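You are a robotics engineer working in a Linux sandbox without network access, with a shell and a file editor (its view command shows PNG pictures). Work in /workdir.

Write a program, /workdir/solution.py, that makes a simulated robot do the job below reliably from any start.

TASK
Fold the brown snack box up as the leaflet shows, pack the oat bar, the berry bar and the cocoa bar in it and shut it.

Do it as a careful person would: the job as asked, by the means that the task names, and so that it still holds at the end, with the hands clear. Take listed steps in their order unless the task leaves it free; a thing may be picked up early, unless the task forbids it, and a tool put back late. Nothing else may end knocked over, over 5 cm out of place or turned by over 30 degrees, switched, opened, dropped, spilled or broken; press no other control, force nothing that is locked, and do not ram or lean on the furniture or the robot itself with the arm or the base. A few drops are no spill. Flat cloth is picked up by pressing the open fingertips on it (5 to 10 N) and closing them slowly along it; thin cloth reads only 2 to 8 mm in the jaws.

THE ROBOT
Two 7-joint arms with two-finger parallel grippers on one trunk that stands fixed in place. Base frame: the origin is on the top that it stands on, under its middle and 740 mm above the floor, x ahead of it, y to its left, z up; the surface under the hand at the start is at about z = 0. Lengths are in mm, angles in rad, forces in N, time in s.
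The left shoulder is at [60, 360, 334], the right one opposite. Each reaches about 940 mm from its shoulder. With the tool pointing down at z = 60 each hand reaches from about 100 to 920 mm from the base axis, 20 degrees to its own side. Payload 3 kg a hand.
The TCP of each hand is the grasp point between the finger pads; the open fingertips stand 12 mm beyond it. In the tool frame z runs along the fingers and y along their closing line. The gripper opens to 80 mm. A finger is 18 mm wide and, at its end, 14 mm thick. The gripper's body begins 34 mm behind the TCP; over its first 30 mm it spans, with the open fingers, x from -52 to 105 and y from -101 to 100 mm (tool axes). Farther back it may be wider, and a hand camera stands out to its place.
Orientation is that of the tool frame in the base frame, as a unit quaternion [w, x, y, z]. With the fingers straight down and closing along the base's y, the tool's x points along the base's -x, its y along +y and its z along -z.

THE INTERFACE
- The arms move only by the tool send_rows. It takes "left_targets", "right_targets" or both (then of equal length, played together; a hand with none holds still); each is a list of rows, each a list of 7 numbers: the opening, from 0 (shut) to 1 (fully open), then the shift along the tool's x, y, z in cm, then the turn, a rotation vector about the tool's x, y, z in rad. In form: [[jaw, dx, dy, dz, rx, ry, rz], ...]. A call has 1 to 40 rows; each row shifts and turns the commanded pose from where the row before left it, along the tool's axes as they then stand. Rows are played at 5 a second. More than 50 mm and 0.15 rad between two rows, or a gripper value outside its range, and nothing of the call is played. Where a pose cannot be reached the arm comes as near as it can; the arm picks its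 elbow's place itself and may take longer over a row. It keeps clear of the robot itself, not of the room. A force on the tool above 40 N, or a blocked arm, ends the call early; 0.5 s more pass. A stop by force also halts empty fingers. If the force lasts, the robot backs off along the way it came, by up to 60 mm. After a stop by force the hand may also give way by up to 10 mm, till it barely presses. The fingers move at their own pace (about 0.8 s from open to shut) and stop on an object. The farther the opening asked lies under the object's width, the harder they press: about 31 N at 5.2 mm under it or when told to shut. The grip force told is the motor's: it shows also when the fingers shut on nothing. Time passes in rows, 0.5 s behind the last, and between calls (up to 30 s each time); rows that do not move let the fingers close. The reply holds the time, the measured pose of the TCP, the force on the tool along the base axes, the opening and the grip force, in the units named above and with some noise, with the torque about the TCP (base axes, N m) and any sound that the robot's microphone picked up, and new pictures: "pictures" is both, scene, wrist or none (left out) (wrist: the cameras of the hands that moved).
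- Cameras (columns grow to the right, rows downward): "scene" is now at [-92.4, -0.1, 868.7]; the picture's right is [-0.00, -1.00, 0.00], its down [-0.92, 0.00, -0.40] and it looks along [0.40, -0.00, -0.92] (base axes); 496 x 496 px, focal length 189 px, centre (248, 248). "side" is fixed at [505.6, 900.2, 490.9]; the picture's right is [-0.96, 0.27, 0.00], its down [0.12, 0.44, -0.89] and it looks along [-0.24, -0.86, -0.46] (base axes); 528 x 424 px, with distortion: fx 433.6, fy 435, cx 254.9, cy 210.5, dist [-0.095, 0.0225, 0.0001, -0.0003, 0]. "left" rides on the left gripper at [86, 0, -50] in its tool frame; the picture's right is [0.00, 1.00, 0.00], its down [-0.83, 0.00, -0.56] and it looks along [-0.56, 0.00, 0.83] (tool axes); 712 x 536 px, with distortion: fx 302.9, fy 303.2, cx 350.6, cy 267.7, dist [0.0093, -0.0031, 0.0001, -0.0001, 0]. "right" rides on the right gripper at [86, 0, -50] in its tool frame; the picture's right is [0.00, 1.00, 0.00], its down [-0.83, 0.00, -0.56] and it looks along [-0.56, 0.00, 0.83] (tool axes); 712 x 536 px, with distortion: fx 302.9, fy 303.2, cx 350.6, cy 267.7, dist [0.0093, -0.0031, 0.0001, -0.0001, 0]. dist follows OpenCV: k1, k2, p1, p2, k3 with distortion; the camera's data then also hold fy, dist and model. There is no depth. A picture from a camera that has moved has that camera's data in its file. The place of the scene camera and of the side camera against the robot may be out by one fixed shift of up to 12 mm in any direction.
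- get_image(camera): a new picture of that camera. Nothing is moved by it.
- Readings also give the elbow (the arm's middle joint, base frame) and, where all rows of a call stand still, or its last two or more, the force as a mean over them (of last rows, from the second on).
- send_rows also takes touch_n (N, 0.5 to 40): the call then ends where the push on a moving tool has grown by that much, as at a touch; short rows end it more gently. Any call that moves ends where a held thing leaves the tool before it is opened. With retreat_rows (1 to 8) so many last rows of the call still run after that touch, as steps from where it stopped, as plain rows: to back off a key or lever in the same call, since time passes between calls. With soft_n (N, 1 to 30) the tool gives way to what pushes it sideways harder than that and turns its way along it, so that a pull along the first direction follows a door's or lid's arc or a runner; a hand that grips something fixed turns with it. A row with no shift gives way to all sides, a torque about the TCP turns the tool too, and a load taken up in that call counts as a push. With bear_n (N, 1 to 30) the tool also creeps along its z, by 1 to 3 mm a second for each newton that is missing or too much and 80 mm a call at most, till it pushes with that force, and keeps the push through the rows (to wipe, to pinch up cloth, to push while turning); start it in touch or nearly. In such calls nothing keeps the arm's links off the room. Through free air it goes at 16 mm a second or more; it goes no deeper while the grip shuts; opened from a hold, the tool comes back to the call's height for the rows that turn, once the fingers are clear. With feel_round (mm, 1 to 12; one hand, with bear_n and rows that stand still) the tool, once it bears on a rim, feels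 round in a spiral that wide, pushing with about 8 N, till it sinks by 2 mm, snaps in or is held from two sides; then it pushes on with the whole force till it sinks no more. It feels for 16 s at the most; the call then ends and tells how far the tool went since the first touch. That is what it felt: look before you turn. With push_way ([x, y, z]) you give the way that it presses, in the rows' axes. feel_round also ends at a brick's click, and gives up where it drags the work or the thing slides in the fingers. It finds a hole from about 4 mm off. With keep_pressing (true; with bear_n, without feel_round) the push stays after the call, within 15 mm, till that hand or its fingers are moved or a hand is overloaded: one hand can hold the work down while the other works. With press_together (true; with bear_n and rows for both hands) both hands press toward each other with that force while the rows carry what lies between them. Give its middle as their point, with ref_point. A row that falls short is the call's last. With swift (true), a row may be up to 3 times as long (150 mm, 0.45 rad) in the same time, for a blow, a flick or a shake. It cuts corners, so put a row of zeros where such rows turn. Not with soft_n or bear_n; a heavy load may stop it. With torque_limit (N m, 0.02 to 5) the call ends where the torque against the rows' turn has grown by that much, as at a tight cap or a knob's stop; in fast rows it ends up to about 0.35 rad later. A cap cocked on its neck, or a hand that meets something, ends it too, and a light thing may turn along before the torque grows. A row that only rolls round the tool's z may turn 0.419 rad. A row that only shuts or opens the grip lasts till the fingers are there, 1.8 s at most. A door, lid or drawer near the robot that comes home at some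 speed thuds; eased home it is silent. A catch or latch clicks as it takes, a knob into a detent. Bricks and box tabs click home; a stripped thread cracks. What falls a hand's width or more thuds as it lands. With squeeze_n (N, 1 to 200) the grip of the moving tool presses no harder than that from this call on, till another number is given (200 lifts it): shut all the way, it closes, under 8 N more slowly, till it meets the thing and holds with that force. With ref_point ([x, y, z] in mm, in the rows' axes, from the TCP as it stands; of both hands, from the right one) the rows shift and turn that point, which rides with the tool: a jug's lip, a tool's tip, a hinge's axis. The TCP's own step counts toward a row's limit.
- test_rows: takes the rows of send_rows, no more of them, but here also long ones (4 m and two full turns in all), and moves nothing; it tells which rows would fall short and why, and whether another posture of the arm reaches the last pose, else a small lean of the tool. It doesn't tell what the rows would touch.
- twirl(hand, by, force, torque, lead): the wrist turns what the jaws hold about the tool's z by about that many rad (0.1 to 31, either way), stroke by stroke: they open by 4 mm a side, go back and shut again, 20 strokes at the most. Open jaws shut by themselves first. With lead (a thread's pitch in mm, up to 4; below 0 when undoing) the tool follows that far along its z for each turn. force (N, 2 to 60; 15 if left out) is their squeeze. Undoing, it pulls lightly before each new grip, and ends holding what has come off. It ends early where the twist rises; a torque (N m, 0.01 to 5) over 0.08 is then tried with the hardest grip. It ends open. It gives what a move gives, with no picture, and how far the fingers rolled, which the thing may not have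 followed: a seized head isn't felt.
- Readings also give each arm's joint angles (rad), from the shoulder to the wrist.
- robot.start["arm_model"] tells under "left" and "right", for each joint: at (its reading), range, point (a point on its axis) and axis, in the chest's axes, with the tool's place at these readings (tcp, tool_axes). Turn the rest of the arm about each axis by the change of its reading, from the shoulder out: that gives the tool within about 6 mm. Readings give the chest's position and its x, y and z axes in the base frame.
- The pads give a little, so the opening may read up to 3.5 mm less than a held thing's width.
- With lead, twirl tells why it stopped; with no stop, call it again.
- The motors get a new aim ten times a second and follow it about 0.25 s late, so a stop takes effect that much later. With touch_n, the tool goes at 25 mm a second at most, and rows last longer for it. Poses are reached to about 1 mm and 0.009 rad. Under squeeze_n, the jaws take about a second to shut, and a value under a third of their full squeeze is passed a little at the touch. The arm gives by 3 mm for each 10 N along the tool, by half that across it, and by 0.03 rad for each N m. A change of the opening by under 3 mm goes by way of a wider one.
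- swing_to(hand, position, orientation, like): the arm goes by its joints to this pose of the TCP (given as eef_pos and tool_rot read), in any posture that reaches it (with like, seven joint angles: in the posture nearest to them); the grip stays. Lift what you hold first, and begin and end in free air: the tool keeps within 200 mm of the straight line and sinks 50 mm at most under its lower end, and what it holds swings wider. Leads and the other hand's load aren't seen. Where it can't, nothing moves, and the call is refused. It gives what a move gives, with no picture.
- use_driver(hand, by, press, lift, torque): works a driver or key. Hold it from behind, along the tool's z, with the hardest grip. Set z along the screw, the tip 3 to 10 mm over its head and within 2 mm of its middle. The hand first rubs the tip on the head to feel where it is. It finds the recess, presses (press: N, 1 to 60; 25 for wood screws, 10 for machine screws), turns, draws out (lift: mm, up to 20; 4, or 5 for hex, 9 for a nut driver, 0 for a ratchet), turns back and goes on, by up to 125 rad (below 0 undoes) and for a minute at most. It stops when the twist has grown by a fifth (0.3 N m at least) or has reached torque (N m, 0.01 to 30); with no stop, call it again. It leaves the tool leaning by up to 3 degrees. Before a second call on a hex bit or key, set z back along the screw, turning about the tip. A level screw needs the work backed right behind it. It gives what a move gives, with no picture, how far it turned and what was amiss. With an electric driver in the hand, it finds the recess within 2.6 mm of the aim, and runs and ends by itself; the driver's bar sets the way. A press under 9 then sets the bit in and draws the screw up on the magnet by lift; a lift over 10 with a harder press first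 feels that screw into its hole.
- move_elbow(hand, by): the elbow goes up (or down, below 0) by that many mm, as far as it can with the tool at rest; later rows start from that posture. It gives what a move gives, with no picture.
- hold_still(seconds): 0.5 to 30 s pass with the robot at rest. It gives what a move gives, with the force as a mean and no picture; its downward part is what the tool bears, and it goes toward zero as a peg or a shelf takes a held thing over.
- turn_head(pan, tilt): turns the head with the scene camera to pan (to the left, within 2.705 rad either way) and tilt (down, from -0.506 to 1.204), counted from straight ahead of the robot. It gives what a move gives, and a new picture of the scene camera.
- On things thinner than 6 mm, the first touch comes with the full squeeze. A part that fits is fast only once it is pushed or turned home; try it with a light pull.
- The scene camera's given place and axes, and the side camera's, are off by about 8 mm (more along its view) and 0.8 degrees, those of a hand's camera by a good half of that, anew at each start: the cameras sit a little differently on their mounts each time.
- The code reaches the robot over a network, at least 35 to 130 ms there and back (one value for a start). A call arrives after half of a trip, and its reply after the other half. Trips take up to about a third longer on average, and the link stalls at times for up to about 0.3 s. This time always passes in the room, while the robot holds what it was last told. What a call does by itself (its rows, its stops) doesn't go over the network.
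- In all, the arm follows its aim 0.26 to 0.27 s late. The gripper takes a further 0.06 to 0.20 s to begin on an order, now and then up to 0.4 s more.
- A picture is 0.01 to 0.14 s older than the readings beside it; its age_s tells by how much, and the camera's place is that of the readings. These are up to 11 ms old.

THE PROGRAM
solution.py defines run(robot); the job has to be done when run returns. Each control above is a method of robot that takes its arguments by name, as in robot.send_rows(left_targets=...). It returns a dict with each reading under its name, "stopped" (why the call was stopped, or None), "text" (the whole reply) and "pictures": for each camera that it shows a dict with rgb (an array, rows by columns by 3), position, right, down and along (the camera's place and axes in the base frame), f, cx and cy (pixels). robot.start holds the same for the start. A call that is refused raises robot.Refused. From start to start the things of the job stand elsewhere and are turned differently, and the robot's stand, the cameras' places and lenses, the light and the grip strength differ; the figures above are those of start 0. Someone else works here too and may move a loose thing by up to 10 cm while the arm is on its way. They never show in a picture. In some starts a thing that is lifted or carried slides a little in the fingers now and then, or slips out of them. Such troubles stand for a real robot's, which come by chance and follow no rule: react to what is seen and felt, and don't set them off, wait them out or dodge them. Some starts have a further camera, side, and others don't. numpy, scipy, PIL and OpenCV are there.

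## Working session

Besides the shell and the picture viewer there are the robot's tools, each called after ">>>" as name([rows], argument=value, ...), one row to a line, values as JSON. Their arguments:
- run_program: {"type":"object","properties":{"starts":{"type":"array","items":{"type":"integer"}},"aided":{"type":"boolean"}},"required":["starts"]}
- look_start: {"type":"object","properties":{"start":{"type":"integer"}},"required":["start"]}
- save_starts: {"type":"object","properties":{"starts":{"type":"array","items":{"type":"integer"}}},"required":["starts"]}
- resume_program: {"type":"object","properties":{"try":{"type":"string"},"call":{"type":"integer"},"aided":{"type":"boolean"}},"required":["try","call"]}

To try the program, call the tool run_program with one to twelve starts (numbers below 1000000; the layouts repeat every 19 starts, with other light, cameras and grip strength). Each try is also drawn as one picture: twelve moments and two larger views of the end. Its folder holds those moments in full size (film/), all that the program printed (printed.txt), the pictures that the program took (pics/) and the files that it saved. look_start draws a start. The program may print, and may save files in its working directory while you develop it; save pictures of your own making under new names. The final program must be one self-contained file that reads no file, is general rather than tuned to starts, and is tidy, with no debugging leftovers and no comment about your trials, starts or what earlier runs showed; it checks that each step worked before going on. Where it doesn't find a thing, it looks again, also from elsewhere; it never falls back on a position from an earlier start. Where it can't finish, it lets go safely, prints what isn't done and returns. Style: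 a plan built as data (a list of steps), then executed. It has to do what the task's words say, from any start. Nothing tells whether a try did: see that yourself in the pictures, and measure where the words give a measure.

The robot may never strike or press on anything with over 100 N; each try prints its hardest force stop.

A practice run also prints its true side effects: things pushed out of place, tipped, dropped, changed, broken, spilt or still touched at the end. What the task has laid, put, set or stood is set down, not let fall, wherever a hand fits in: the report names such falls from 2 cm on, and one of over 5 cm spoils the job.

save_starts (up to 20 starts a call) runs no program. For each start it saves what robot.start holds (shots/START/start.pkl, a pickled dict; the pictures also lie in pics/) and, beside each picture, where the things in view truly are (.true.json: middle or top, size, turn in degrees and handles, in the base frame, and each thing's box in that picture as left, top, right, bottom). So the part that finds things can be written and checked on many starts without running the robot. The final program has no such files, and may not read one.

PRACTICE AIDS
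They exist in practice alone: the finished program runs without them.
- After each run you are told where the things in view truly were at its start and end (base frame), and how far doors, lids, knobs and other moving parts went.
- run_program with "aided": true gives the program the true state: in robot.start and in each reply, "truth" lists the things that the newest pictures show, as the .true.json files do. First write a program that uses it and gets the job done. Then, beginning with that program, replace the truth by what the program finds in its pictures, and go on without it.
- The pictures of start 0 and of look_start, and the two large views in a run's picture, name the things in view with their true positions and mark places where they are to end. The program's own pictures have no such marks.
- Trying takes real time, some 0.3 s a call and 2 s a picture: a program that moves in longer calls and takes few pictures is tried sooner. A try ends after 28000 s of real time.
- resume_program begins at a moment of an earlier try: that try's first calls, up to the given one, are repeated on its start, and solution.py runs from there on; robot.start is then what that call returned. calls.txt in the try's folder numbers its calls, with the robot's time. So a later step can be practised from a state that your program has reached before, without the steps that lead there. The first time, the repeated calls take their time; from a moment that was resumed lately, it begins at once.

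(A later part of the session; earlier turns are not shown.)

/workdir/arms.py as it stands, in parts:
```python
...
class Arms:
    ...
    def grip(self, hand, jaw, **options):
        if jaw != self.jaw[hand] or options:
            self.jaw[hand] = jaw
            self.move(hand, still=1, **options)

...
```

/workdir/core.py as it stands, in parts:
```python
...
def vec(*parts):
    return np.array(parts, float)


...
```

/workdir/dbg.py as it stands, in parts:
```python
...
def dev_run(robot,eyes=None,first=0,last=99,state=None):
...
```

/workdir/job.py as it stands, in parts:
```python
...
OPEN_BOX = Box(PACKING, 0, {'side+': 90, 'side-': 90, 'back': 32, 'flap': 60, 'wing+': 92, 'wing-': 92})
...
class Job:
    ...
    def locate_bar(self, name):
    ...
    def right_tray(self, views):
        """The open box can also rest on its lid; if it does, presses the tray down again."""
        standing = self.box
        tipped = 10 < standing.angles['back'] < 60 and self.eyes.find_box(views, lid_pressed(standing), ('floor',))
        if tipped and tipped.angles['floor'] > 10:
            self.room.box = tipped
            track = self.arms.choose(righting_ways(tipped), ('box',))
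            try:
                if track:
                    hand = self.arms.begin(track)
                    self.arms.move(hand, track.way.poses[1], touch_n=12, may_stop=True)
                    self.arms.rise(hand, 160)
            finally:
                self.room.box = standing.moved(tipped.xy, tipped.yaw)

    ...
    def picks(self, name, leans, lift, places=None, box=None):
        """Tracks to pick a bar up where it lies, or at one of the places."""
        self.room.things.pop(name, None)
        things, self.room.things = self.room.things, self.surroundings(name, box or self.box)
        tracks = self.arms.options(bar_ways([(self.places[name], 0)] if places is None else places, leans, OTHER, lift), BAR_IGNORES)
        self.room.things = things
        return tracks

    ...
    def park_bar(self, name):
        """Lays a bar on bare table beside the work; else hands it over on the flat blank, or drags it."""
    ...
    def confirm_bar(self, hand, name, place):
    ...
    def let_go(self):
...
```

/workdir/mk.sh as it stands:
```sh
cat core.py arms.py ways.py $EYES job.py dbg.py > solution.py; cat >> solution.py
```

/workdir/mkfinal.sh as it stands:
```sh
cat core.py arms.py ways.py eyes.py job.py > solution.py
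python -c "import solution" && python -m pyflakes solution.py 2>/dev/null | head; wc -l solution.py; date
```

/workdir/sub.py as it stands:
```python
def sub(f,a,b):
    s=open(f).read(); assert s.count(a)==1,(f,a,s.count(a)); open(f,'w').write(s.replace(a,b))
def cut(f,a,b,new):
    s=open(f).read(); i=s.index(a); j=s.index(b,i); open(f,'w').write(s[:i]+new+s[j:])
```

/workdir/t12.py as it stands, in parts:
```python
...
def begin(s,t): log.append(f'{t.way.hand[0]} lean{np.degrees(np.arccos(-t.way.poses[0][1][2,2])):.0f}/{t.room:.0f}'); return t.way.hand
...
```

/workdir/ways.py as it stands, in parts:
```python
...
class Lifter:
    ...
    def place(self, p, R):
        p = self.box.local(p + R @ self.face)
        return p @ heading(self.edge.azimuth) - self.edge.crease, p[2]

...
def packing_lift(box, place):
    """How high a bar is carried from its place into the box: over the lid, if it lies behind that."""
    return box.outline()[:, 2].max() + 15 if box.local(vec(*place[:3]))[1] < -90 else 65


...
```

```bash
cd /workdir && sed -n 66,71p runs/116_start19014/calls.txt | cut -c1-150; EYES=eyes.py sh mk.sh <<'E'
def run(robot):
    job=dev_run(robot, Eyes, last=3)
    print(job.places)
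    for k in range(4):
        try:
            job.park_bar('oat')
        except Trouble as t: print('T',t)
        job.let_go()
        job.locate_bar('oat'); print(job.places['oat'])
        if job.picks('oat',(0,),packing_lift(OPEN_BOX,job.places['oat']),None,OPEN_BOX): print('pickable'); break
E
python -c "import solution"
```

```text
66 120.2 s get_image
67 120.4 s get_image
68 120.6 s get_image
69 126.5 s send_rows
70 128.9 s swing_to
71 129.2 s get_image
```

>>> run_program(starts=[19014], aided=true)

```text
start 19014: the program ran to its end; ended at 159 s after 99 calls; force stops 0; side effects: none; picture: runs/117_start19014/film.png
truly, at the start (base frame, mm): brown snack box middle [56.0, 173.0, 2.0], turned 179.0 degrees; oat bar middle [236.0, 418.0, 10.0], turned 35.0 degrees; brown snack box inside top [56.0, 171.0, 3.0], turned 179.0 degrees; berry bar middle [380.0, 563.0, 10.0], turned -178.0 degrees; cocoa bar middle [337.0, -258.0, 10.0], turned -166.0 degrees; leaflet middle [434.0, 100.0, 133.0], turned -92.0 degrees; charging chart middle [711.0, 100.0, 133.0], turned 90.0 degrees; battery pack middle [450.0, 420.0, 13.0], turned -168.0 degrees; brown snack box left front ear middle [169.0, 288.0, 2.0], turned to -0.0 degrees (shut 90.0, open 0.0)
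truly, at the end (base frame, mm): brown snack box middle [56.0, 173.0, 2.0], turned 179.0 degrees; oat bar middle [491.0, -299.0, 10.0], turned 90.0 degrees; brown snack box inside top [56.0, 171.0, 3.0], turned 179.0 degrees; berry bar middle [380.0, 563.0, 10.0], turned -178.0 degrees; cocoa bar middle [337.0, -258.0, 10.0], turned -166.0 degrees; battery pack middle [450.0, 420.0, 13.0], turned -168.0 degrees
truly, parts that move: brown snack box left front ear turns from 90 (shut) to 0 (open) degrees: -0 at the start, -0 to -0 on the way, -0 at the end; brown snack box left back ear turns from 90 (shut) to 0 (open) degrees: 0 at the start, 0 to 0 on the way, 0 at the end; brown snack box left side turns from 90 (shut) to 0 (open) degrees: 0 at the start, 0 to 0 on the way, 0 at the end; brown snack box left lid wing turns from 90 (shut) to 0 (open) degrees: 0 at the start, 0 to 0 on the way, 0 at the end; brown snack box back wall turns from 90 (shut) to 0 (open) degrees: -0 at the start, -0 to -0 on the way, -0 at the end; brown snack box lid turns from 90 (shut) to 0 (open) degrees: 0 at the start, 0 to 0 on the way, 0 at the end; brown snack box lid flap turns from 90 (shut) to 0 (open) degrees: 0 at the start, 0 to 0 on the way, 0 at the end; brown snack box right lid wing turns from 90 (shut) to 0 (open) degrees: 0 at the start, 0 to 0 on the way, 0 at the end
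end 73 117 s; real 169 cpu 15 (55.9,173.5,-1.1) 
{'battery': Place(x=np.float64(452.40272247851067), y=np.float64(419.5058760191287), z=np.float64(0.0), yaw=np.float64(101.91572622467586)), 'oat': Place(x=np.float64(554.8080960957569), y=np.float64(601.7382462702562), z=np.float64(0.0), yaw=np.float64(90.55990966423728)), 'berry': Place(x=np.float64(379.7901107048472), y=np.float64(563.565846056035), z=np.float64(0.0), yaw=np.float64(2.131811776716122)), 'cocoa': Place(x=np.float64(335.0557769004787), y=np.float64(-258.6076470901531), z=np.float64(0.0), yaw=np.float64(14.021475240702076))}
Place(x=np.float64(493.8631393896584), y=np.float64(-301.43851645428447), z=np.float64(0.0), yaw=np.float64(89.42434142677074))
pickable
```

```bash
cd /workdir && EYES=eyes.py sh mk.sh <<'E'
def run(robot):
    job=dev_run(robot, Eyes, first=4, last=3, state='/workdir/runs/116_start19014/state4.pkl')
    for k in range(4):
        try:
            job.locate_bar('oat'); print(np.array(job.places['oat']))
            if job.picks('oat',(0,),packing_lift(OPEN_BOX,job.places['oat']),None,OPEN_BOX): print('pickable'); break
            job.park_bar('oat')
        except Trouble as t: print('T',t)
        job.let_go()
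E
python -c "import solution"
```

```text
(no output)
```

>>> resume_program(try="116_start19014", call=68, aided=true)

```text
start 19014: the program ran to its end; ended at 154 s after 28 calls; force stops 0; side effects: none; picture: runs/118_start19014/film.png
truly, at the start (base frame, mm): brown snack box middle [56.0, 173.0, 2.0], turned 179.0 degrees; oat bar middle [236.0, 418.0, 10.0], turned 35.0 degrees; brown snack box inside top [56.0, 171.0, 3.0], turned 179.0 degrees; berry bar middle [380.0, 563.0, 10.0], turned -178.0 degrees; cocoa bar middle [337.0, -258.0, 10.0], turned -166.0 degrees; leaflet middle [434.0, 100.0, 133.0], turned -92.0 degrees; charging chart middle [711.0, 100.0, 133.0], turned 90.0 degrees; battery pack middle [450.0, 420.0, 13.0], turned -168.0 degrees; brown snack box left front ear middle [169.0, 288.0, 2.0], turned to -0.0 degrees (shut 90.0, open 0.0)
truly, at the end (base frame, mm): brown snack box middle [56.0, 173.0, 2.0], turned 179.0 degrees; oat bar middle [169.0, 452.0, 10.0], turned 38.0 degrees; brown snack box inside top [56.0, 171.0, 3.0], turned 179.0 degrees; berry bar middle [380.0, 563.0, 10.0], turned -178.0 degrees; cocoa bar middle [337.0, -258.0, 10.0], turned -166.0 degrees; brown snack box inner wall middle [60.0, 342.0, 2.0], turned to 0.0 degrees (shut 90.0, open 0.0); brown snack box left front ear middle [169.0, 288.0, 2.0], turned to -0.0 degrees (shut 90.0, open 0.0); brown snack box wall top middle [59.0, 315.0, 2.0], turned to -0.0 degrees (shut 90.0, open 0.0); brown snack box front wall middle [59.0, 288.0, 2.0], turned to -0.0 degrees (shut 90.0, open 0.0); brown snack box right front ear middle [-51.0, 293.0, 2.0], turned to -0.0 degrees (shut 90.0, open 0.0); brown snack box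 left side middle [167.0, 171.0, 2.0], turned to 0.0 degrees (shut 90.0, open 0.0); battery pack middle [450.0, 420.0, 13.0], turned -168.0 degrees; brown snack box right side middle [-54.0, 175.0, 2.0], turned to 0.0 degrees (shut 90.0, open 0.0); brown snack box left back ear middle [164.0, 56.0, 2.0], turned to 0.0 degrees (shut 90.0, open 0.0); brown snack box back wall middle [54.0, 58.0, 2.0], turned to -0.0 degrees (shut 90.0, open 0.0); brown snack box right back ear middle [-56.0, 60.0, 2.0], turned to 0.0 degrees (shut 90.0, open 0.0)
truly, parts that move: brown snack box left front ear turns from 90 (shut) to 0 (open) degrees: -0 at the start, -0 to -0 on the way, -0 at the end; brown snack box left back ear turns from 90 (shut) to 0 (open) degrees: 0 at the start, 0 to 0 on the way, 0 at the end; brown snack box left side turns from 90 (shut) to 0 (open) degrees: 0 at the start, 0 to 0 on the way, 0 at the end; brown snack box left lid wing turns from 90 (shut) to 0 (open) degrees: 0 at the start, 0 to 0 on the way, 0 at the end; brown snack box lid turns from 90 (shut) to 0 (open) degrees: 0 at the start, 0 to 0 on the way, 0 at the end; brown snack box back wall turns from 90 (shut) to 0 (open) degrees: -0 at the start, -0 to -0 on the way, -0 at the end; brown snack box lid flap turns from 90 (shut) to 0 (open) degrees: 0 at the start, 0 to 0 on the way, 0 at the end; brown snack box right lid wing turns from 90 (shut) to 0 (open) degrees: 0 at the start, 0 to 0 on the way, 0 at the end
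end 68 0 s; real 79 cpu 0 (56.1,173.5,-1.1) 
[169.8 451.8   0.   38.3]
   ! 74 : the oat bar is not where it was
T the oat bar is not where it was
[170.1 452.    0.   38.3]
   ! 81 : the left hand was stopped: out of reach
T the left hand was stopped: out of reach
[169.8 451.7   0.   38.3]
   ! 88 : the oat bar is not where it was
T the oat bar is not where it was
[169.9 451.9   0.   38.3]
   ! 95 : the left hand was stopped: out of reach
T the left hand was stopped: out of reach
```

```bash
cd /workdir && cat runs/118_start19014/log.txt | cut -c1-330; ls runs/118_start19014/pics; cat mg.py; cat arms.py
```

```text
  68    0.0 == END
  71    0.0    find_leaflet [1, 2, 3]  (array([519. , 100.9]), np.float64(-0.18355030019124166))   0.6s
  71    0.0    find_bar [1, 2, 3] oat [169.8 451.8   0.   38.3] err [ 0.5 -0.7  0. ] 0.3  0.5s
  71    0.0    begin 24 l[0]
  72  124.8      send_ l [216.6 361.4 380.5] F [-0.2  0.4  1.4] w 0.2
  73  127.2      swing l [110.7 282.7  98.8] F [ 0.7  1.1 -0.5] w 0.2
  74  127.2    find_bar [4] oat [137.4 427.3   0.   38.3] err [-40.1  -0.    0. ] 0.3  0.1s
  74  127.2 !! TROUBLE the oat bar is not where it was
  75  129.9      swing l [216.4 361.  380.4] F [-0.2 -0.  -0.1] w 0.2
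  78  129.9    find_leaflet [5, 6, 7]  (array([518.9, 100.8]), np.float64(-0.14555596810271562))   0.6s
  78  129.9    find_bar [5, 6, 7] oat [170.1 452.    0.   38.3] err [ 0.9 -0.6  0. ] 0.3  0.5s
  78  129.9    begin 24 l[0]
  79  134.6      swing l [110.8 282.6  98.5] F [-0.   0.1 -1.2] w 0.2
  80  134.6    find_bar [8] oat [146.4 434.    0.   37.9] err [-28.9  -0.3   0. ] -0.1  0.1s
  81  136.0      send_ l [ 91.3 267.2  45.5] F [-0.6 -0.6  0. ] w 0.2 left hand out of reach, approached as far as the arm can: row 2 (row 2: the arm would meet the robot's body; short by 10.0 mm and 0.0 rad)
  81  136.0 !! TROUBLE the left hand was stopped: out of reach
  82  136.9      send_ l [ 91.4 267.1  86.6] F [0.2 0.2 0. ] w 0.2
  83  139.3      swing l [216.7 361.  380.8] F [-1.  -0.9 -0.5] w 0.2
  86  139.3    find_leaflet [9, 10, 11]  (array([518.7, 100.5]), np.float64(-0.1621482011925046))   0.6s
  86  139.3    find_bar [9, 10, 11] oat [169.8 451.7   0.   38.3] err [ 0.4 -0.7  0. ] 0.3  0.5s
  86  139.3    begin 24 l[0]
  87  144.0      swing l [110.8 282.1  98.4] F [-0.5 -0.4  0. ] w 0.2
  88  144.0    find_bar [12] oat [137.6 427.1   0.   38.5] err [-40.1  -0.3   0. ] 0.5  0.1s
  88  144.0 !! TROUBLE the oat bar is not where it was
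  89  146.8      swing l [216.1 360.7 380.5] F [0.3 0.8 1.1] w 0.2
  92  146.8    find_leaflet [13, 14, 15]  (array([518.7, 100.4]), np.float64(-0.16247896377024856))   0.6s
  92  146.8    find_bar [13, 14, 15] oat [169.9 451.9   0.   38.3] err [ 0.7 -0.6  0. ] 0.3  0.4s
  92  146.8    begin 24 l[0]
  93  151.3      swing l [110.7 282.1  98.6] F [-0.1 -0.3 -0.3] w 0.2
  94  151.3    find_bar [16] oat [146.5 434.    0.   38.2] err [-28.9  -0.3   0. ] 0.2  0.1s
  95  152.7      send_ l [ 90.3 267.4  44.6] F [-0.4  0.3 -0.4] w 0.2 left hand out of reach, approached as far as the arm can: row 2 (row 2: the arm would meet the robot's body; short by 7.0 mm and 0.0 rad)
  95  152.7 !! TROUBLE the left hand was stopped: out of reach
  96  153.8      send_ l [ 90.6 267.3  84.7] F [0. 0. 0.] w 0.2
085_right.json
085_right.png
086_scene.json
086_scene.png
087_left.json
087_left.png
088_right.json
088_right.png
092_left.json
092_left.png
094_scene.json
094_scene.png
095_left.json
095_left.png
096_right.json
096_right.png
098_left.json
098_left.png
103_scene.json
103_scene.png
104_left.json
104_left.png
105_right.json
105_right.png
107_left.json
107_left.png
109_scene.json
109_scene.png
110_left.json
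110_left.png
111_right.json
111_right.png
113_left.json
113_left.png
import sys,glob,os,cv2,numpy as np
d='runs/'+sys.argv[1]; a,b=int(sys.argv[2]),int(sys.argv[3]); kinds=sys.argv[4].split(',') if len(sys.argv)>4 else ['left','right']
calls=[l.split() for l in open(d+'/calls.txt')]
imgs=[(int(c[0]),c[1]) for c in calls if c[3]=='get_image']
pics=sorted(glob.glob(d+'/pics/*.png'),key=lambda f:int(os.path.basename(f).split('_')[0]))[-len(imgs):]
tiles=[]
for (n,t),f in zip(imgs,pics):
    k=f.split('_')[-1][:-4]
    if a<=n<=b and k in kinds:
        im=cv2.imread(f)
        if k=='scene': im=im[130:370,88:408]
        im=cv2.resize(im,(256,192),interpolation=cv2.INTER_AREA)
        cv2.putText(im,f'{n} {k[0]} {t}',(4,16),0,0.5,(0,255,255),1)
        tiles.append(im)
c=7
while len(tiles)%c: tiles.append(tiles[0]*0)
cv2.imwrite('pics/m.png',np.vstack([np.hstack(tiles[i:i+c]) for i in range(0,len(tiles),c)])); print(len(tiles))


# ---------------------------------------------------------------- moving

TIP = 12.2          # the fingertips stand this far beyond the TCP
LEAST_ROOM = 6
LEAST_CHANGE = 0.04  # of the opening; the fingers take a detour for less


def parked(hand, position, azimuth):
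    p, R = vec(*position)[None], down(azimuth)[None]
    return solve(hand, p, R, usual_posture(hand, p, R, 0), pull=8)[0][0]


def bulges(hand, start, goal):
    """Whether a straight joint move takes the tool so far round that the robot would choose another way for it."""
    path = frames(hand, np.linspace(start, goal, 13))[:, 8, :3, 3]
    return (distances(path, np.linspace(path[0], path[-1], 25)).min(1).max() > 150
            or path[:, 2].min() < min(path[0, 2], path[-1, 2]) - 38)


PARKED = {'left': parked('left', (280, 530, 380), 160), 'right': parked('right', (330, -378, 370), 180)}


class Arms:
    """Moves the two arms and keeps track of what they were last told."""

    def __init__(self, robot, room):
        self.robot, self.room, self.reply = robot, room, robot.start
        self.jaw = {hand: round(min(1.0, self.width(hand) / 80), 1) for hand in OTHER}
        self.aim = {hand: self.pose(hand) for hand in OTHER}
        self.begun = {hand: self.joints(hand) for hand in OTHER}
        self.engaged, self.clicks = set(), 0
        self.random = np.random.default_rng(0)

    def pose(self, hand):
        w, x, y, z = self.reply[hand + '_tool_rot']
        return vec(*self.reply[hand + '_eef_pos']), Rotation.from_quat([x, y, z, w]).as_matrix()

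    def joints(self, hand):
        return vec(*self.reply[hand + '_joint angles'])

    def force(self, hand):
        return vec(*self.reply[hand + '_contact_force'])

    def width(self, hand):
        return self.reply[hand + '_width']

    def body(self, hand):
        return spheres(hand, self.joints(hand)[None], self.jaw[hand])[0]

    def rows(self, hand, poses, step):
        """Rows from the last aim through the poses; a pose's third item is a new opening."""
        last, rows = self.aim[hand], []
        for pose in poses:
            part = between(last, pose, step)
            change = pose[2] - self.jaw[hand] if len(pose) > 2 else 0
            notches = max(1, int(abs(change) / LEAST_CHANGE))
            jaws = np.round(self.jaw[hand] + change * np.ceil(np.arange(1, len(part) + 1) * notches / len(part)) / notches, 3)
            for jaw, (p, R) in zip(jaws, part):
                rows.append([float(x) for x in (jaw, *((p - last[0]) @ last[1] / 10), *rotvec(last[1].T @ R))])
                last = (p, R)
            self.jaw[hand] = float(jaws[-1])
        return rows

    def move(self, hand, *poses, step=40, still=0, push=None, may_stop=False, **options):
        """Takes the tool through the poses; tells whether it got to the end."""
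        rows = self.rows(hand, poses, step)
        rows += [[self.jaw[hand], 0, 0, 0, 0, 0, 0]] * still
        if push is not None:
            options['push_way'] = [float(x) for x in push @ self.aim[hand][1]]
        stopped = None
        while rows and not stopped:
            self.reply = self.robot.send_rows(**{hand + '_targets': rows[:40]}, pictures='none', **options)
            stopped = self.reply['stopped'] or ('out of reach' in self.reply['text'] and 'out of reach')
            self.clicks += sum(line.count('click') for line in self.reply['text'].split('\n') if 'heard' in line)
            rows = rows[40:]
        wanted = poses[-1][:2] if poses else self.aim[hand]
        (p, R), force = self.pose(hand), self.force(hand)
        loaded = norm(force) > 2
        if loaded:
            p = p - R @ (vec(0.15, 0.15, 0.3) * (force @ R))
        if stopped:
            self.aim[hand] = (p, R if norm(rotvec(R.T @ wanted[1])) > 0.02 else wanted[1])
        elif 'bear_n' in options or (norm(force) < 12 and np.abs(p - wanted[0]).max() > 1.6):
            self.aim[hand] = (p, wanted[1])
        else:
            self.aim[hand] = wanted
        if stopped and not may_stop:
            if stopped == 'out of reach':
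                self.shun(hand)
            raise Trouble(f'the {hand} hand was stopped: {stopped}')
        return not stopped

    def shun(self, hand):
        """Has the next attempt begin from another posture, if there is one."""
        self.room.failed.append((hand, self.begun[hand]))

    def shift(self, hand, by, **options):
        p, R = self.aim[hand]
        return self.move(hand, (p + by, R), **options)

    def grip(self, hand, jaw, **options):
        if jaw != self.jaw[hand] or options:
            self.jaw[hand] = jaw
            self.move(hand, still=1, **options)

    def wait(self, seconds):
        self.reply = self.robot.hold_still(seconds=seconds)

    def release(self, hand):
        if hand in self.engaged:
            self.engaged.discard(hand)
            self.shift(hand, 14 * Z, may_stop=True)

    def rise(self, hand, height=85):
        self.release(hand)
        for _ in range(3):
            if self.aim[hand][0][2] > height - 2 or self.shift(hand, Z * (height - self.aim[hand][0][2]), may_stop=True):
                return

    def routes(self, hand, goal, search, vias=(), margin=26, ceiling=2000):
        """Lists of postures that lead to the goal by free straight joint moves, simple ones first."""
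        start, other = self.joints(hand), self.body(OTHER[hand])

        def gaps(Q):
            S, found = self.room.gaps(hand, Q, self.jaw[hand])
            return np.array([found.pop('joints') + 20, arms_apart(S, other), ceiling - S[:, -2, 2], *found.values()])

        at_ends = gaps(np.array([start, goal])).min(1, keepdims=True)
        need = np.minimum(np.minimum(at_ends - 3, 0.65 * at_ends), margin)

        def free(a, b):
            Q = np.linspace(a, b, int(np.abs(b - a).max() / 0.04) + 2)
            return (gaps(Q[len(Q) // 8::len(Q) // 4 + 1]) >= need).all() and (gaps(Q) >= need).all()

        def escapes(q):
            (p, R), side = tool_pose(hand, q), np.sign(BASE[hand][1])
            steps = np.array([(0, 0, 60), (0, 0, 130), (0, 0, 220), (60, 0, 130), (0, 100 * side, 60),
                              (60, 120 * side, 150), (80, 0, 260), (0, -50 * side, 100)])
            Q, reached = solve(hand, p + steps, np.tile(R, (len(steps), 1, 1)), np.tile(q, (len(steps), 1)))
            Q = [*Q[reached]] + [q + vec(0, -a, 0, -b, 0, a + b, 0) for a, b in ((0.3, 0), (0.35, 0.25), (0.6, 0.4))]
            return [[q]] + [[q, higher] for higher in Q if free(q, higher)]

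        def shortened(path):
            k = next(k for k in range(len(path) - 1, 0, -1) if k == 1 or free(path[0], path[k]))
            return [path[k]] + (shortened(path[k:]) if k < len(path) - 1 else [])

        if free(start, goal):
            yield [goal]
        for via in vias:
            path = [start, *via, goal]
            if all(free(a, b) for a, b in zip(path, path[1:])):
                yield shortened(path)
        trees = escapes(start), escapes(goal)
        joined = [a + b[::-1] for a in trees[0] for b in trees[1]][1:]
        for path in sorted(joined, key=lambda path: norm(np.diff(path, axis=0)).sum() + 0.3 * len(path)):
            if all(free(a, b) for a, b in zip(path, path[1:])):
                yield path[1:]
        for k in range(2000 if search else 0):
            mine, yours = trees[k % 2], trees[1 - k % 2]
            path = mine[self.random.integers(len(mine))]
            path = path + [path[-1] + self.random.normal(0, 0.25, 7)]
            if free(*path[-2:]):
                mine.append(path)
                mate = min(yours, key=lambda p: norm(p[-1] - path[-1]))
                if free(path[-1], mate[-1]):
                    a, b = (mate, path) if k % 2 else (path, mate)
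                    yield shortened(a + b[::-1])

    def leg(self, hand, goal):
        """One straight joint move; a short one goes by rows where the robot will not swing."""
        start, (p, R) = self.joints(hand), tool_pose(hand, goal)
        if bulges(hand, start, goal):
            return self.leg(hand, (start + goal) / 2) and self.leg(hand, goal)
        x, y, z, w = Rotation.from_matrix(R).as_quat().tolist()
        try:
            self.reply = self.robot.swing_to(hand=hand, position=p.tolist(), orientation=[w, x, y, z], like=goal.tolist())
        except self.robot.Refused:
            return np.abs(goal - start).max() < 0.7 and self.move(
                hand, *[tool_pose(hand, q) for q in np.linspace(start, goal, 7)[1:]], may_stop=True)
        self.aim[hand] = self.pose(hand)
        if self.reply['stopped']:
            raise Trouble(f'the {hand} arm was stopped: {self.reply["stopped"]}')
        return True

    def try_swing(self, hand, goal, search=False):
        if np.abs(self.joints(hand) - goal).max() < 0.02:
            return True
        routes = self.routes(hand, goal, search)
        for _ in range(5):
            route, before = next(routes, None), self.joints(hand)
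            if route is None:
                break
            if all(self.leg(hand, q) for q in route):
                return True
            if np.abs(self.joints(hand) - before).max() > 0.05:
                routes = self.routes(hand, goal, search)
        if search:
            self.room.failed.append((hand, goal))
        return False

    def swing(self, hand, goal):
        other = OTHER[hand]
        if self.try_swing(hand, goal):
            return
        if other not in self.engaged:
            self.rise(other)
            self.try_swing(other, PARKED[other])
        if not self.try_swing(hand, goal, search=True):
            raise Trouble(f'no free way for the {hand} arm')

    def glide(self, hand, goal):
        """Like a swing, but low and in short legs, through the lane between the robot and the leaflet."""
        Q = np.linspace(self.joints(hand), goal, 8)
        F = frames(hand, Q)[:, 8]
        line, vias = np.linspace(F[0, :3, 3], F[-1, :3, 3], 8), []
        for up, x in product((0, 50, 100), (300, 275, 250, 340)):
            lane = np.maximum(x, 60 + np.sqrt(np.maximum(0, (x + 25) ** 2 - (line[:, 1] - BASE[hand][1]) ** 2)))
            via, reached = solve(hand, np.c_[lane, line[:, 1], line[:, 2] + up], F[:, :3, :3], Q)
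            vias += [via[reached], via[1:-1][reached[1:-1]]]
        route = next((route for above in (70, 160, 900)
                      for route in self.routes(hand, goal, above > 100, vias, 12, line[:, 2].max() + above)), None)
        if route is None:
            raise Trouble(f'no free way for the {hand} arm')
        for a, b in zip([Q[0]] + route, route):
            for q in np.linspace(a, b, int(np.abs(b - a).max() / 0.5) + 2)[1:]:
                p, R = tool_pose(hand, q)
                p[2] = max(p[2], line[:, 2].min())
                if not self.leg(hand, solve(hand, p[None], R[None], q[None])[0][0]):
                    raise Trouble(f'no free way for the {hand} arm')

    def park(self, hand):
        self.rise(hand)
        self.swing(hand, PARKED[hand])

    def begin(self, track):
        """Brings a hand to the start of its track, with the other arm out of the way."""
        hand, other = track.way.hand, OTHER[track.way.hand]
        self.rise(hand)
        if other not in self.engaged and arms_apart(track.spheres, self.body(other)).min() < 40:
            self.park(other)
        self.grip(hand, track.way.jaw)
        self.swing(hand, track.Q[0])
        self.begun[hand] = track.Q[0]
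        return hand

    def options(self, ways, ignore=()):
        """The tracks for these ways that leave room for the other arm, best first."""
        found = []
        for track in self.room.tracks([w for w in ways if w.hand not in self.engaged], ignore):
            other = OTHER[track.way.hand]
            body = self.body(other) if other in self.engaged else spheres(other, PARKED[other][None], 1)[0]
            found.append(track._replace(room=min(track.room, arms_apart(track.spheres, body).min())))
        return sorted((t for t in found if t.room >= LEAST_ROOM), key=lambda t: -merit(t.room, t.cost))

    def choose(self, ways, ignore=()):
        return next(iter(self.options(ways, ignore)), None)
```

View /workdir/runs/118_start19014/film.png

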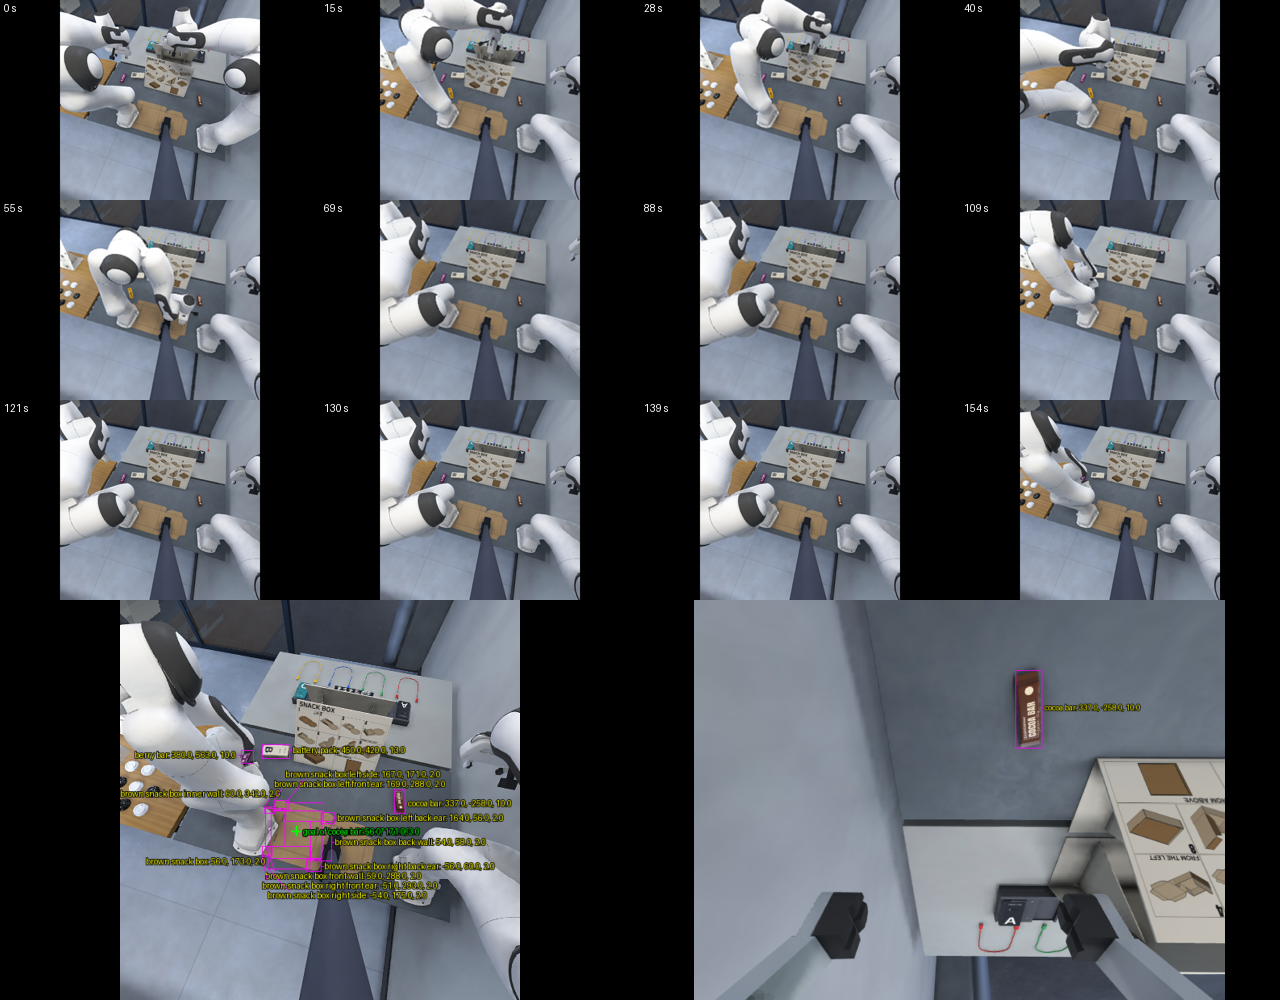

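View /workdir/runs/118_start19014/pics/098_left.png

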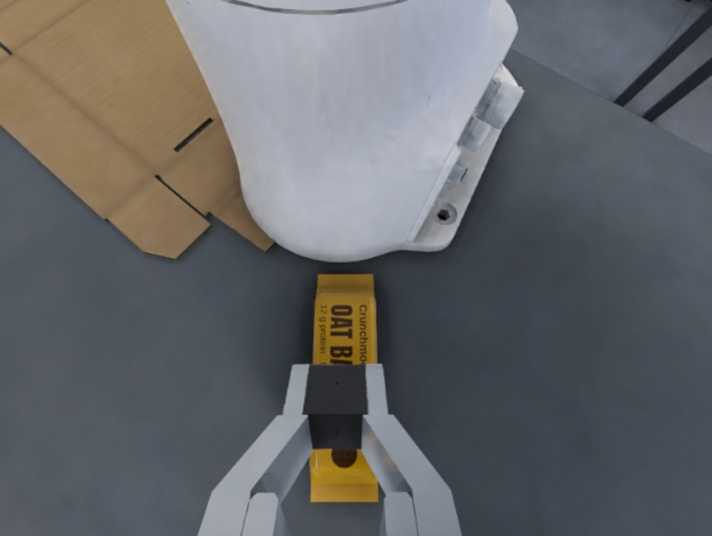

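```bash
cd /workdir && grep -n "def find_thing" -B45 -A50 eyes.py; sed -n 55,72p runs/116_start19014/log.txt | cut -c1-220; grep -n "def on_bar" -A32 ways.py
```

```text
308-        return self.table[view.camera]
309-
310-    def screens(self):
311-        room = self.arms.room
312-        return sheet_pieces(*room.easel) + box_pieces(room.box)
313-
314-    def find_table(self, views):
315-        """The table's right end: its two ends are long straight steps in brightness or colour."""
316-        ys = np.arange(-950, -400, 4)
317-        steps = np.zeros(len(ys))
318-        for view, (side, end) in product(views, ((-1, 0), (1, TABLE_WIDTH))):
319-            points = grid(range(120, 590, 20), ys + end, [0])[:, :, 0]
320-            (inner, seen), (outer, also) = (view.sample(view.colour, points + side * out * Y, self.screens()) for out in (-6, 6))
321-            step = norm((outer - inner) * (1, 1, 7)) if side > 0 else 7 * (outer - inner)[..., 2] * (norm(outer) < 0.09)
322-            steps += (np.tanh(step / 0.2) * seen * also * (norm(inner) < 0.06)).sum(0)
323-        return ys[steps.argmax()] if steps.max() > 10 else None
324-
325-    def on_table(self, points):
326-        return np.abs(points[..., 1] - self.table_end - TABLE_WIDTH / 2) < TABLE_WIDTH / 2 - 10
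327-
328-    def bare(self, views, points):
329-        """Which of these points are seen to be bare table, lit or in shadow."""
330-        found = [view.sample(view.colour, points, self.screens()) for view in views]
331-        return self.on_table(points) & np.any([seen & (norm(colour * (1, 1, 0.6)) < 0.09) for colour, seen in found], 0)
332-
333-    def find_leaflet(self, views):
334-        self.offsets = dict(self.mounts)
335-        _, R, t = sheet_pieces((0, 0), 0)[0]
336-        inside = (SHEET.rim - 11 * SHEET.outward)[::2] @ R.T + t
337-        outside = (SHEET.rim + 14 * SHEET.outward)[::3] @ R.T + t
338-        places = grid(range(250, 640, 12), range(-420, 360, 12), range(-25, 26, 5)).reshape(-1, 3)
339-        scene = [view for view in views if view.camera == 'scene']
340-        scores = (coverage(scene, places, inside, {'pale': 1, 'table': -1})
341-                  + coverage(scene, places, outside[outside[:, 2] < 40], {'table': 1, 'card': 1}))
342-        room, found = self.arms.room, []
343-        guesses, box = [places[np.argmax(scores)]] + ([np.r_[room.easel]] if room.easel else []), box_pieces(room.box)
344-        for (x, y, yaw), reaches in product(guesses, ((20, 14, 9, 6, 4), (45, 35, 28, 20, 14, 9, 6, 4))):
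345-            by = adjust(views, lambda by: sheet_pieces((x + by[0], y + by[1]), yaw + by[2]) + box, (20, 20, 5), 'pale', reaches,
346-                        trust=np.arange(1 + len(box)) == 0)
347-            place = vec(x, y) + by[:2], yaw + by[2]
348-            length, matched = agreement(views, sheet_pieces(*place) + box, 'pale', 4)
349-            found.append((matched[0] / max(length[0], 170), place))
350-        share, place = max(found, key=lambda pair: pair[0])
351-        return place if share > 0.45 else None
352-
353:    def find_thing(self, views, name):
354-        """Where a bar or the battery lies."""
355-        kind, screens, guesses = kind_of(name), self.screens(), set()
356-        spots = grid(range(-20, 600, 8), self.table_end + np.arange(10, TABLE_WIDTH, 8), [0]).reshape(-1, 3)
357-        dense = coverage(views, spots, grid((-9, 0, 9), (-9, 0, 9), [14]).reshape(-1, 3), {**WRAPPERS, kind: 1}, screens)
358-        spots = spots[np.argsort(-dense)[:np.clip((dense > 1).sum(), 1, 250)]]
359-        places = np.array([(x, y, yaw) for x, y, _ in spots for yaw in range(0, 180, 12)])
360-        for on_edge in (False, True):
361-            length, width, height = size = size_of(name, on_edge)
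362-            outside = np.vstack([grid(np.linspace(-0.4, 0.4, 4) * length, (-width / 2 - 16, width / 2 + 16), [height / 2]),
363-                                 grid((-length / 2 - 14, length / 2 + 14), (-8, 8), [height / 2])]).reshape(-1, 3)
364-            scores = (coverage(views, places, INSIDE * size, {**WRAPPERS, kind: 1, 'table': -1}, screens)
365-                      + coverage(views, places, outside, {kind: -1}, screens))
366-            guesses.update(map(tuple, peaks(places, scores, 2 - on_edge)))
367-        return self.fit_thing(views, name, guesses)
368-
369-    def fit_thing(self, views, name, guesses, rim=75, sheen=0):
370-        """The thing's exact place near one of the guesses (x, y, yaw), if so much of its rim is seen there.
371-
372-        With sheen, washed-out colours count for that much."""
373-        kind, found = kind_of(name), []
374-        worth = {**dict.fromkeys(COLOURS, sheen), 'table': -4 * sheen, **WRAPPERS, kind: 1}
375-        for (x, y, yaw), on_edge in product(guesses, (False, True)):
376-            z = CARD * (block_gap(vec(x, y, 0)[None], 0, self.arms.room.box.blocks()) < 2)
377-            by = adjust(views, lambda by: thing_pieces(name, Place(x + by[0], y + by[1], z, yaw + by[2]), on_edge),
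378-                        (15, 15, 15), kind, (16, 12, 9, 6, 4, 3, 2))
379-            place = Place(x + by[0], y + by[1], z, yaw + by[2])
380-            sights = [np.sum(agreement([view], thing_pieces(name, place, on_edge), kind, 2.5), 1) for view in views]
381-            shares = [matched / max(length, rim) for length, matched in sights]
382-            coloured = coverage(views, vec(x, y, yaw)[None] + by, INSIDE * size_of(name, on_edge), worth, self.screens())[0] / len(INSIDE)
383-            if max(shares) > 0.55 and coloured > 0.35:
384-                found.append((sum(shares) + coloured - 0.13 * on_edge * len(views), place))
385-        return max(found)[1] if found else None
386-
387-    def spot_box(self, views, box, expected=None):
388-        """Roughly where the box lies, wherever that may be."""
389-        def best(guesses, reaches):
390-            def scored(box):
391-                length, matched = agreement(views, box_pieces(box), 'card', reaches[-1] / 2)
392-                return (matched - 0.3 * length).sum(), box
393-
394-            return max((scored(settle(views, guess, reaches, bend=False)) for guess in guesses), key=lambda pair: pair[0])[1]
395-
396-        self.offsets = dict(self.mounts)
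397-        turn = 88 if abs(box.angles['lid']) < 45 and not expected else 40
398-        places = grid(range(0, 520, 14), range(-420, 460, 14), box.yaw + np.arange(-turn, turn + 1, 8)).reshape(-1, 3)
399-        guesses, worth = [], {'card': 1, 'table': -1.5, 'pale': -1.5, 'glare': -1, 'wood': -1}
400-        for guess in [partly(box, expected, part) for part in (0, 0.35, 0.7, 1)] if expected else [box]:
401-            inside = np.vstack([(shape.rim - 9 * shape.outward)[2::8] @ R.T + t for shape, R, t in box_pieces(guess.moved((0, 0), 0))])
402-            likely = places[np.argsort(-coverage(views, places, inside[::8], worth))[:3000]]
403-            guesses += [guess.moved((x, y), yaw) for x, y, yaw in peaks(likely, coverage(views, likely, inside, worth), 3)]
  55   88.5    find_bar [19, 20, 21] oat [236.5 417.4   0.   35. ] err [ 0.1 -0.8  0. ] -0.0  2.1s
  55   88.5    find_leaflet [19, 20, 21]  (array([518.6,  99.7]), np.float64(-0.08363901400933099)) err [84.6 -0.3] 1.9  2.0s
  55   88.5    find_bar [19, 20, 21] berry [380.3 563.2   0.    2.1] err [-0.3 -0.2  0. ] 0.1  2.9s
  55   88.5    find_leaflet [19, 20, 21]  (array([518.6,  99.8]), np.float64(-0.0871557034141382)) err [84.6 -0.2] 1.9  1.8s
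  55   88.5    find_bar [19, 20, 21] cocoa [ 334.9 -258.7    0.    14. ] err [2.2 0.1 0. ] -0.0  3.0s
  55   88.5    begin 11 l[237,417,0,35,36] jo13 ta11
  56  101.7      send_ l [216.9 360.9 380.2] F [0.9 0.6 0.1] w 52.0
  57  105.3      swing l [175.6 246.9  93.1] F [0.1 0.3 0.6] w 52.0
  58  105.3    find_bar [22] oat None   0.2s
  59  106.6      send_ l [178.5 249.8  63. ] F [ 0.8 -1.   0.2] w 52.0
  60  109.1      send_ l [180.3 250.7  22.5] F [-0.5 -0.8  0.1] w 52.0 touch_n=4
  61  112.3      send_ l [180.  250.6  22.5] F [-0.5  0.1  0.9] w 0.3 squeeze_n=16
  61  112.3 !! TROUBLE the oat bar is not in the fingers
  63  115.3      send_ l [180.  250.6  22.5] F [-0.5 -0.6  0.4] w 45.9 squeeze_n=200
  64  116.3      send_ l [178.4 249.6  84.9] F [-0.4  0.2 -0.6] w 45.9
  65  120.0      swing l [216.5 361.1 380.6] F [ 0.3 -0.1 -0.1] w 45.9
  68  120.0    find_leaflet [23, 24, 25]  (array([519., 101.]), np.float64(-0.2236528492494636)) err [1. 2.] -0.2  0.5s
  68  120.0    find_bar [23, 24, 25] oat [169.8 451.8   0.   38.3] err [ 0.5 -0.7  0. ] 0.3  0.5s
321:def on_bar(place, lean=0, above=0):
322-    return vec(*place[:3]) + Z * (7 + TIP + above + 6 * abs(sin(lean))), down(place.yaw, lean)
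323-
324-
325-def packing_lift(box, place):
326-    """How high a bar is carried from its place into the box: over the lid, if it lies behind that."""
327-    return box.outline()[:, 2].max() + 15 if box.local(vec(*place[:3]))[1] < -90 else 65
328-
329-
330-def bar_ways(places, leans, hands, lift):
331-    """The jaws across a bar that lies, or is to lie, at one of the places; these come with their costs."""
332-    return [Way(hand, 0.65, [on_bar(turned, lean, above) for above in (max(lift, 70), 0, lift)], cost + abs(lean) / 4, (turned, lean))
333-            for (place, cost), turn, lean, hand in product(places, (0, 180), leans, hands)
334-            for turned in [place._replace(yaw=place.yaw + turn)]]
335-
336-
337-def dragging_ways(place, by):
338-    """The shut fingertips pressed on the middle of a bar's top."""
339-    top = vec(*place[:3]) + Z * BAR[2]
340-    return [Way(hand, 0.0, [(p - R @ vec(8.7 * np.sign(lean), 0, TIP), R) for p in (top + 65 * Z, top, top + by)],
341-                abs(lean) / 4 + 3 * bool(turn % 180 - 90))
342-            for turn, lean, hand in product(range(0, 360, 45), (0, 20, -20, 35, -35, -50, -60), OTHER) for R in [down(place.yaw + turn, lean)]]
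343-
344-
345-def viewing_ways(target, distance, hands):
346-    """Ways to have a hand's camera look at the target from that far, best from straight above."""
347-    return [Way(hand, 1.0, [(target - R @ (distance * vec(-sin(24), 0, cos(24)) + vec(86, 0, -50)), R)], (lean + 24) / 2, az)
348-            for hand, az, lean in product(hands, range(0, 360, 30), (-24, -5, 15)) for R in [down(az, lean)]]
```

```bash
cd /workdir && python - <<'E'
from sub import sub
sub('job.py',"""                hand = self.arms.begin(track)
                by = vec(*self.confirm_bar(hand, name, place)[:3]) - place[:3]
""","""                hand = self.arms.begin(track)
                self.arms.grip(hand, 0.65)      # shut fingers hide the bar from the camera
                by = vec(*self.confirm_bar(hand, name, place)[:3]) - place[:3]
                self.arms.grip(hand, 0.0)
""")
E
cat > dragtest.txt <<'E'
def run(robot):
    job=dev_run(robot, Eyes, first=4, last=3, state='/workdir/runs/116_start19014/state4.pkl')
    for k in range(5):
        try:
            job.locate_bar('oat'); print(np.array(job.places['oat']))
            if job.picks('oat',(0,),packing_lift(OPEN_BOX,job.places['oat']),None,OPEN_BOX): print('pickable'); break
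            job.park_bar('oat')
        except Trouble as t: print('T',t)
        job.let_go()
E
EYES=eyes.py sh mk.sh < dragtest.txt; python -c "import solution"
```

```text
(no output)
```

>>> resume_program(try="116_start19014", call=68, aided=true)

```text
start 19014: the program ran to its end; ended at 168 s after 32 calls; force stops 0; side effects: none; picture: runs/119_start19014/film.png
truly, at the start (base frame, mm): brown snack box middle [56.0, 173.0, 2.0], turned 179.0 degrees; oat bar middle [236.0, 418.0, 10.0], turned 35.0 degrees; brown snack box inside top [56.0, 171.0, 3.0], turned 179.0 degrees; berry bar middle [380.0, 563.0, 10.0], turned -178.0 degrees; cocoa bar middle [337.0, -258.0, 10.0], turned -166.0 degrees; leaflet middle [434.0, 100.0, 133.0], turned -92.0 degrees; charging chart middle [711.0, 100.0, 133.0], turned 90.0 degrees; battery pack middle [450.0, 420.0, 13.0], turned -168.0 degrees; brown snack box left front ear middle [169.0, 288.0, 2.0], turned to -0.0 degrees (shut 90.0, open 0.0)
truly, at the end (base frame, mm): brown snack box middle [56.0, 173.0, 2.0], turned 179.0 degrees; oat bar middle [278.0, 635.0, 10.0], turned 0.0 degrees; brown snack box inside top [56.0, 171.0, 3.0], turned 179.0 degrees; berry bar middle [380.0, 563.0, 10.0], turned -178.0 degrees; cocoa bar middle [337.0, -258.0, 10.0], turned -166.0 degrees; battery pack middle [450.0, 420.0, 13.0], turned -168.0 degrees
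truly, parts that move: brown snack box left front ear turns from 90 (shut) to 0 (open) degrees: -0 at the start, -0 to -0 on the way, -0 at the end; brown snack box inner wall turns from 90 (shut) to 0 (open) degrees: 0 at the start, 0 to 0 on the way, 0 at the end; brown snack box wall top turns from 90 (shut) to 0 (open) degrees: -0 at the start, -0 to -0 on the way, -0 at the end; brown snack box front wall turns from 90 (shut) to 0 (open) degrees: -0 at the start, -0 to -0 on the way, -0 at the end; brown snack box right front ear turns from 90 (shut) to 0 (open) degrees: -0 at the start, -0 to -0 on the way, -0 at the end; brown snack box left side turns from 90 (shut) to 0 (open) degrees: 0 at the start, 0 to 0 on the way, 0 at the end; brown snack box right side turns from 90 (shut) to 0 (open) degrees: 0 at the start, 0 to 0 on the way, 0 at the end; brown snack box left back ear turns from 90 (shut) to 0 (open) degrees: 0 at the start, 0 to 0 on the way, 0 at the end
end 68 0 s; real 1 cpu 0 (56.1,173.5,-1.1) 
[169.8 451.7   0.   38.3]
[202.4 509.9   0.   38. ]
[278.1 635.7   0.   -0.6]
pickable
```

```bash
cd /workdir && cat runs/119_start19014/log.txt | cut -c1-230
```

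```text
  68    0.0 == END
  71    0.0    find_leaflet [1, 2, 3]  (array([519.1, 102.4]), np.float64(-0.3363509099179025))   0.6s
  71    0.0    find_bar [1, 2, 3] oat [169.8 451.7   0.   38.3] err [ 0.5 -0.7  0. ] 0.3  0.5s
  71    0.0    begin 24 l[0]
  72  124.8      send_ l [216.8 360.9 380.2] F [-0.2 -0.1  0.7] w 0.1
  73  127.2      swing l [110.7 282.8  98.5] F [ 0.1  0.3 -1.1] w 0.1
  74  128.7      send_ l [110.8 282.8  98.6] F [ 0.2  0.  -1. ] w 51.4
  75  128.7    find_bar [4] oat [157.1 442.8   0.   38.3] err [-15.1   0.1   0. ] 0.3  0.2s
  76  130.3      send_ l [110.8 282.8  98.5] F [ 0.3  0.1 -1. ] w 0.1
  77  131.4      send_ l [ 98.4 273.6  38.2] F [-0.1  0.3  0.3] w 0.1
  78  134.1      send_ l [ 98.1 273.4  33.6] F [-1.1 -0.7  4.8] w 0.1 bear_n=5
  79  140.8      send_ l [155.4 378.8  33.6] F [1.3 0.2 4. ] w 0.1 bear_n=5
  80  141.8      send_ l [155.1 378.7 102.7] F [-1.  -0.5  0.4] w 0.1
  81  144.5      swing l [216.6 360.3 380. ] F [-0.2 -0.4 -0.3] w 0.1
  84  144.5    find_leaflet [5, 6, 7]  (array([519.3,  99.7]), np.float64(-0.17222961418027555))   0.7s
  84  144.5    find_bar [5, 6, 7] oat [202.4 509.9   0.   38. ] err [ 0.3 -0.3  0. ] 0.0  0.7s
  84  144.5    begin 13 l[202,510,0,218,-30] jo13
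  85  148.7      send_ l [216.7 360.5 379.9] F [-0.8  0.1 -0.2] w 52.4
  86  150.9      swing l [139.1 338.6  92. ] F [-1.  -0.1 -1.6] w 52.4
  87  150.9    find_bar [8] oat [201.2 509.9   0.   38. ] err [-0.7  0.4  0. ] -0.0  0.2s
  88  152.2      send_ l [139.2 338.5  62.9] F [0.  0.  0.5] w 52.4
  89  154.5      send_ l [139.9 339.7  22.8] F [-0.4  0.1  0.1] w 52.4 touch_n=4
  90  156.4      send_ l [139.9 339.7  22.8] F [-0.4 -0.6  0.5] w 35.5 squeeze_n=16
  91  157.7      send_ l [138.6 339.2  68. ] F [-0.2 -0.  -0.7] w 35.5
  92  159.2      swing l [214.7 467.1  67.1] F [ 0.2 -0.1 -1.6] w 35.5
  93  160.5      send_ l [213.9 465.7  45.9] F [ 0.9  0.8 -1.7] w 35.5
  94  162.4      send_ l [213.3 466.2  22.8] F [-0.3 -0.1  0.9] w 35.5 touch_n=3
  95  163.5      send_ l [213.3 466.2  22.7] F [0.2 1.2 0.9] w 47.7 squeeze_n=200
  96  164.6      send_ l [213.6 467.   84.9] F [-0.3  0.1  0. ] w 47.7
  97  167.2      swing l [216.7 361.1 380.4] F [0.6 0.6 0.6] w 47.7
 100  167.2    find_leaflet [9, 10, 11]  (array([519.5, 102.7]), np.float64(-0.3838856873727207))   0.7s
 100  167.2    find_bar [9, 10, 11] oat [278.1 635.7   0.   -0.6] err [0.1 0.7 0. ] -0.6  0.7s
```

```bash
cd /workdir && sh mkfinal.sh && mkdir -p old/c12 && cp core.py arms.py ways.py eyes.py job.py old/c12/ && cp solution.py old/c12/solution_b.py && diff solution.py old/c11/solution_a.py; grep -n -i "truth\|open(\|pickle\|import \|print(" solution.py; ls runs | grep -E "start(15[2-9]|16[0-9]|17[0-9]|18[0-9])$"
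```

```text
2176 solution.py
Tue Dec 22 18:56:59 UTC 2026
974c974
<             for turn, lean, hand in product(range(0, 360, 45), (0, 20, -20, 35, -35, -50, -60), OTHER) for R in [down(place.yaw + turn, lean)]]
---
>             for turn, lean, hand in product(range(0, 360, 45), (0, 20, -20, 35, -35), OTHER) for R in [down(place.yaw + turn, lean)]]
1712c1712
<         for length, direction in product((45, 80, 120), range(0, 360, 30)):
---
>         for length, direction in product((45, 80), range(0, 360, 30)):
1721d1720
<                 self.arms.grip(hand, 0.65)      # shut fingers hide the bar from the camera
1723d1721
<                 self.arms.grip(hand, 0.0)
1:import math
2:from collections import namedtuple
3:from itertools import product
5:import cv2
6:import numpy as np
7:from scipy.spatial.transform import Rotation
943:def footprint(place, length=BAR[0], width=BAR[1]):
949:    corners = footprint(place, *(BAR[:2] + 2 * margin))[[0, 6, 90, 84], :2]
1662:        outlines, things = np.array([footprint(place) for place in places]) + CARD * Z, self.surroundings(name, self.box)
1699:        patches, bare = np.array([footprint(spot, 150, 96) for spot, _ in spots]), False
1783:        while battery and block_gap(footprint(battery, *BATTERY[:2]) + CARD * Z, 0, goal.blocks()) < 10:
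2016:        corners = self.box.local(footprint(self.places[name]))
2175:                print(f'Could not {step.words}: {reason}. Not done:', '; '.join(later.words for later in steps[k:]))
```

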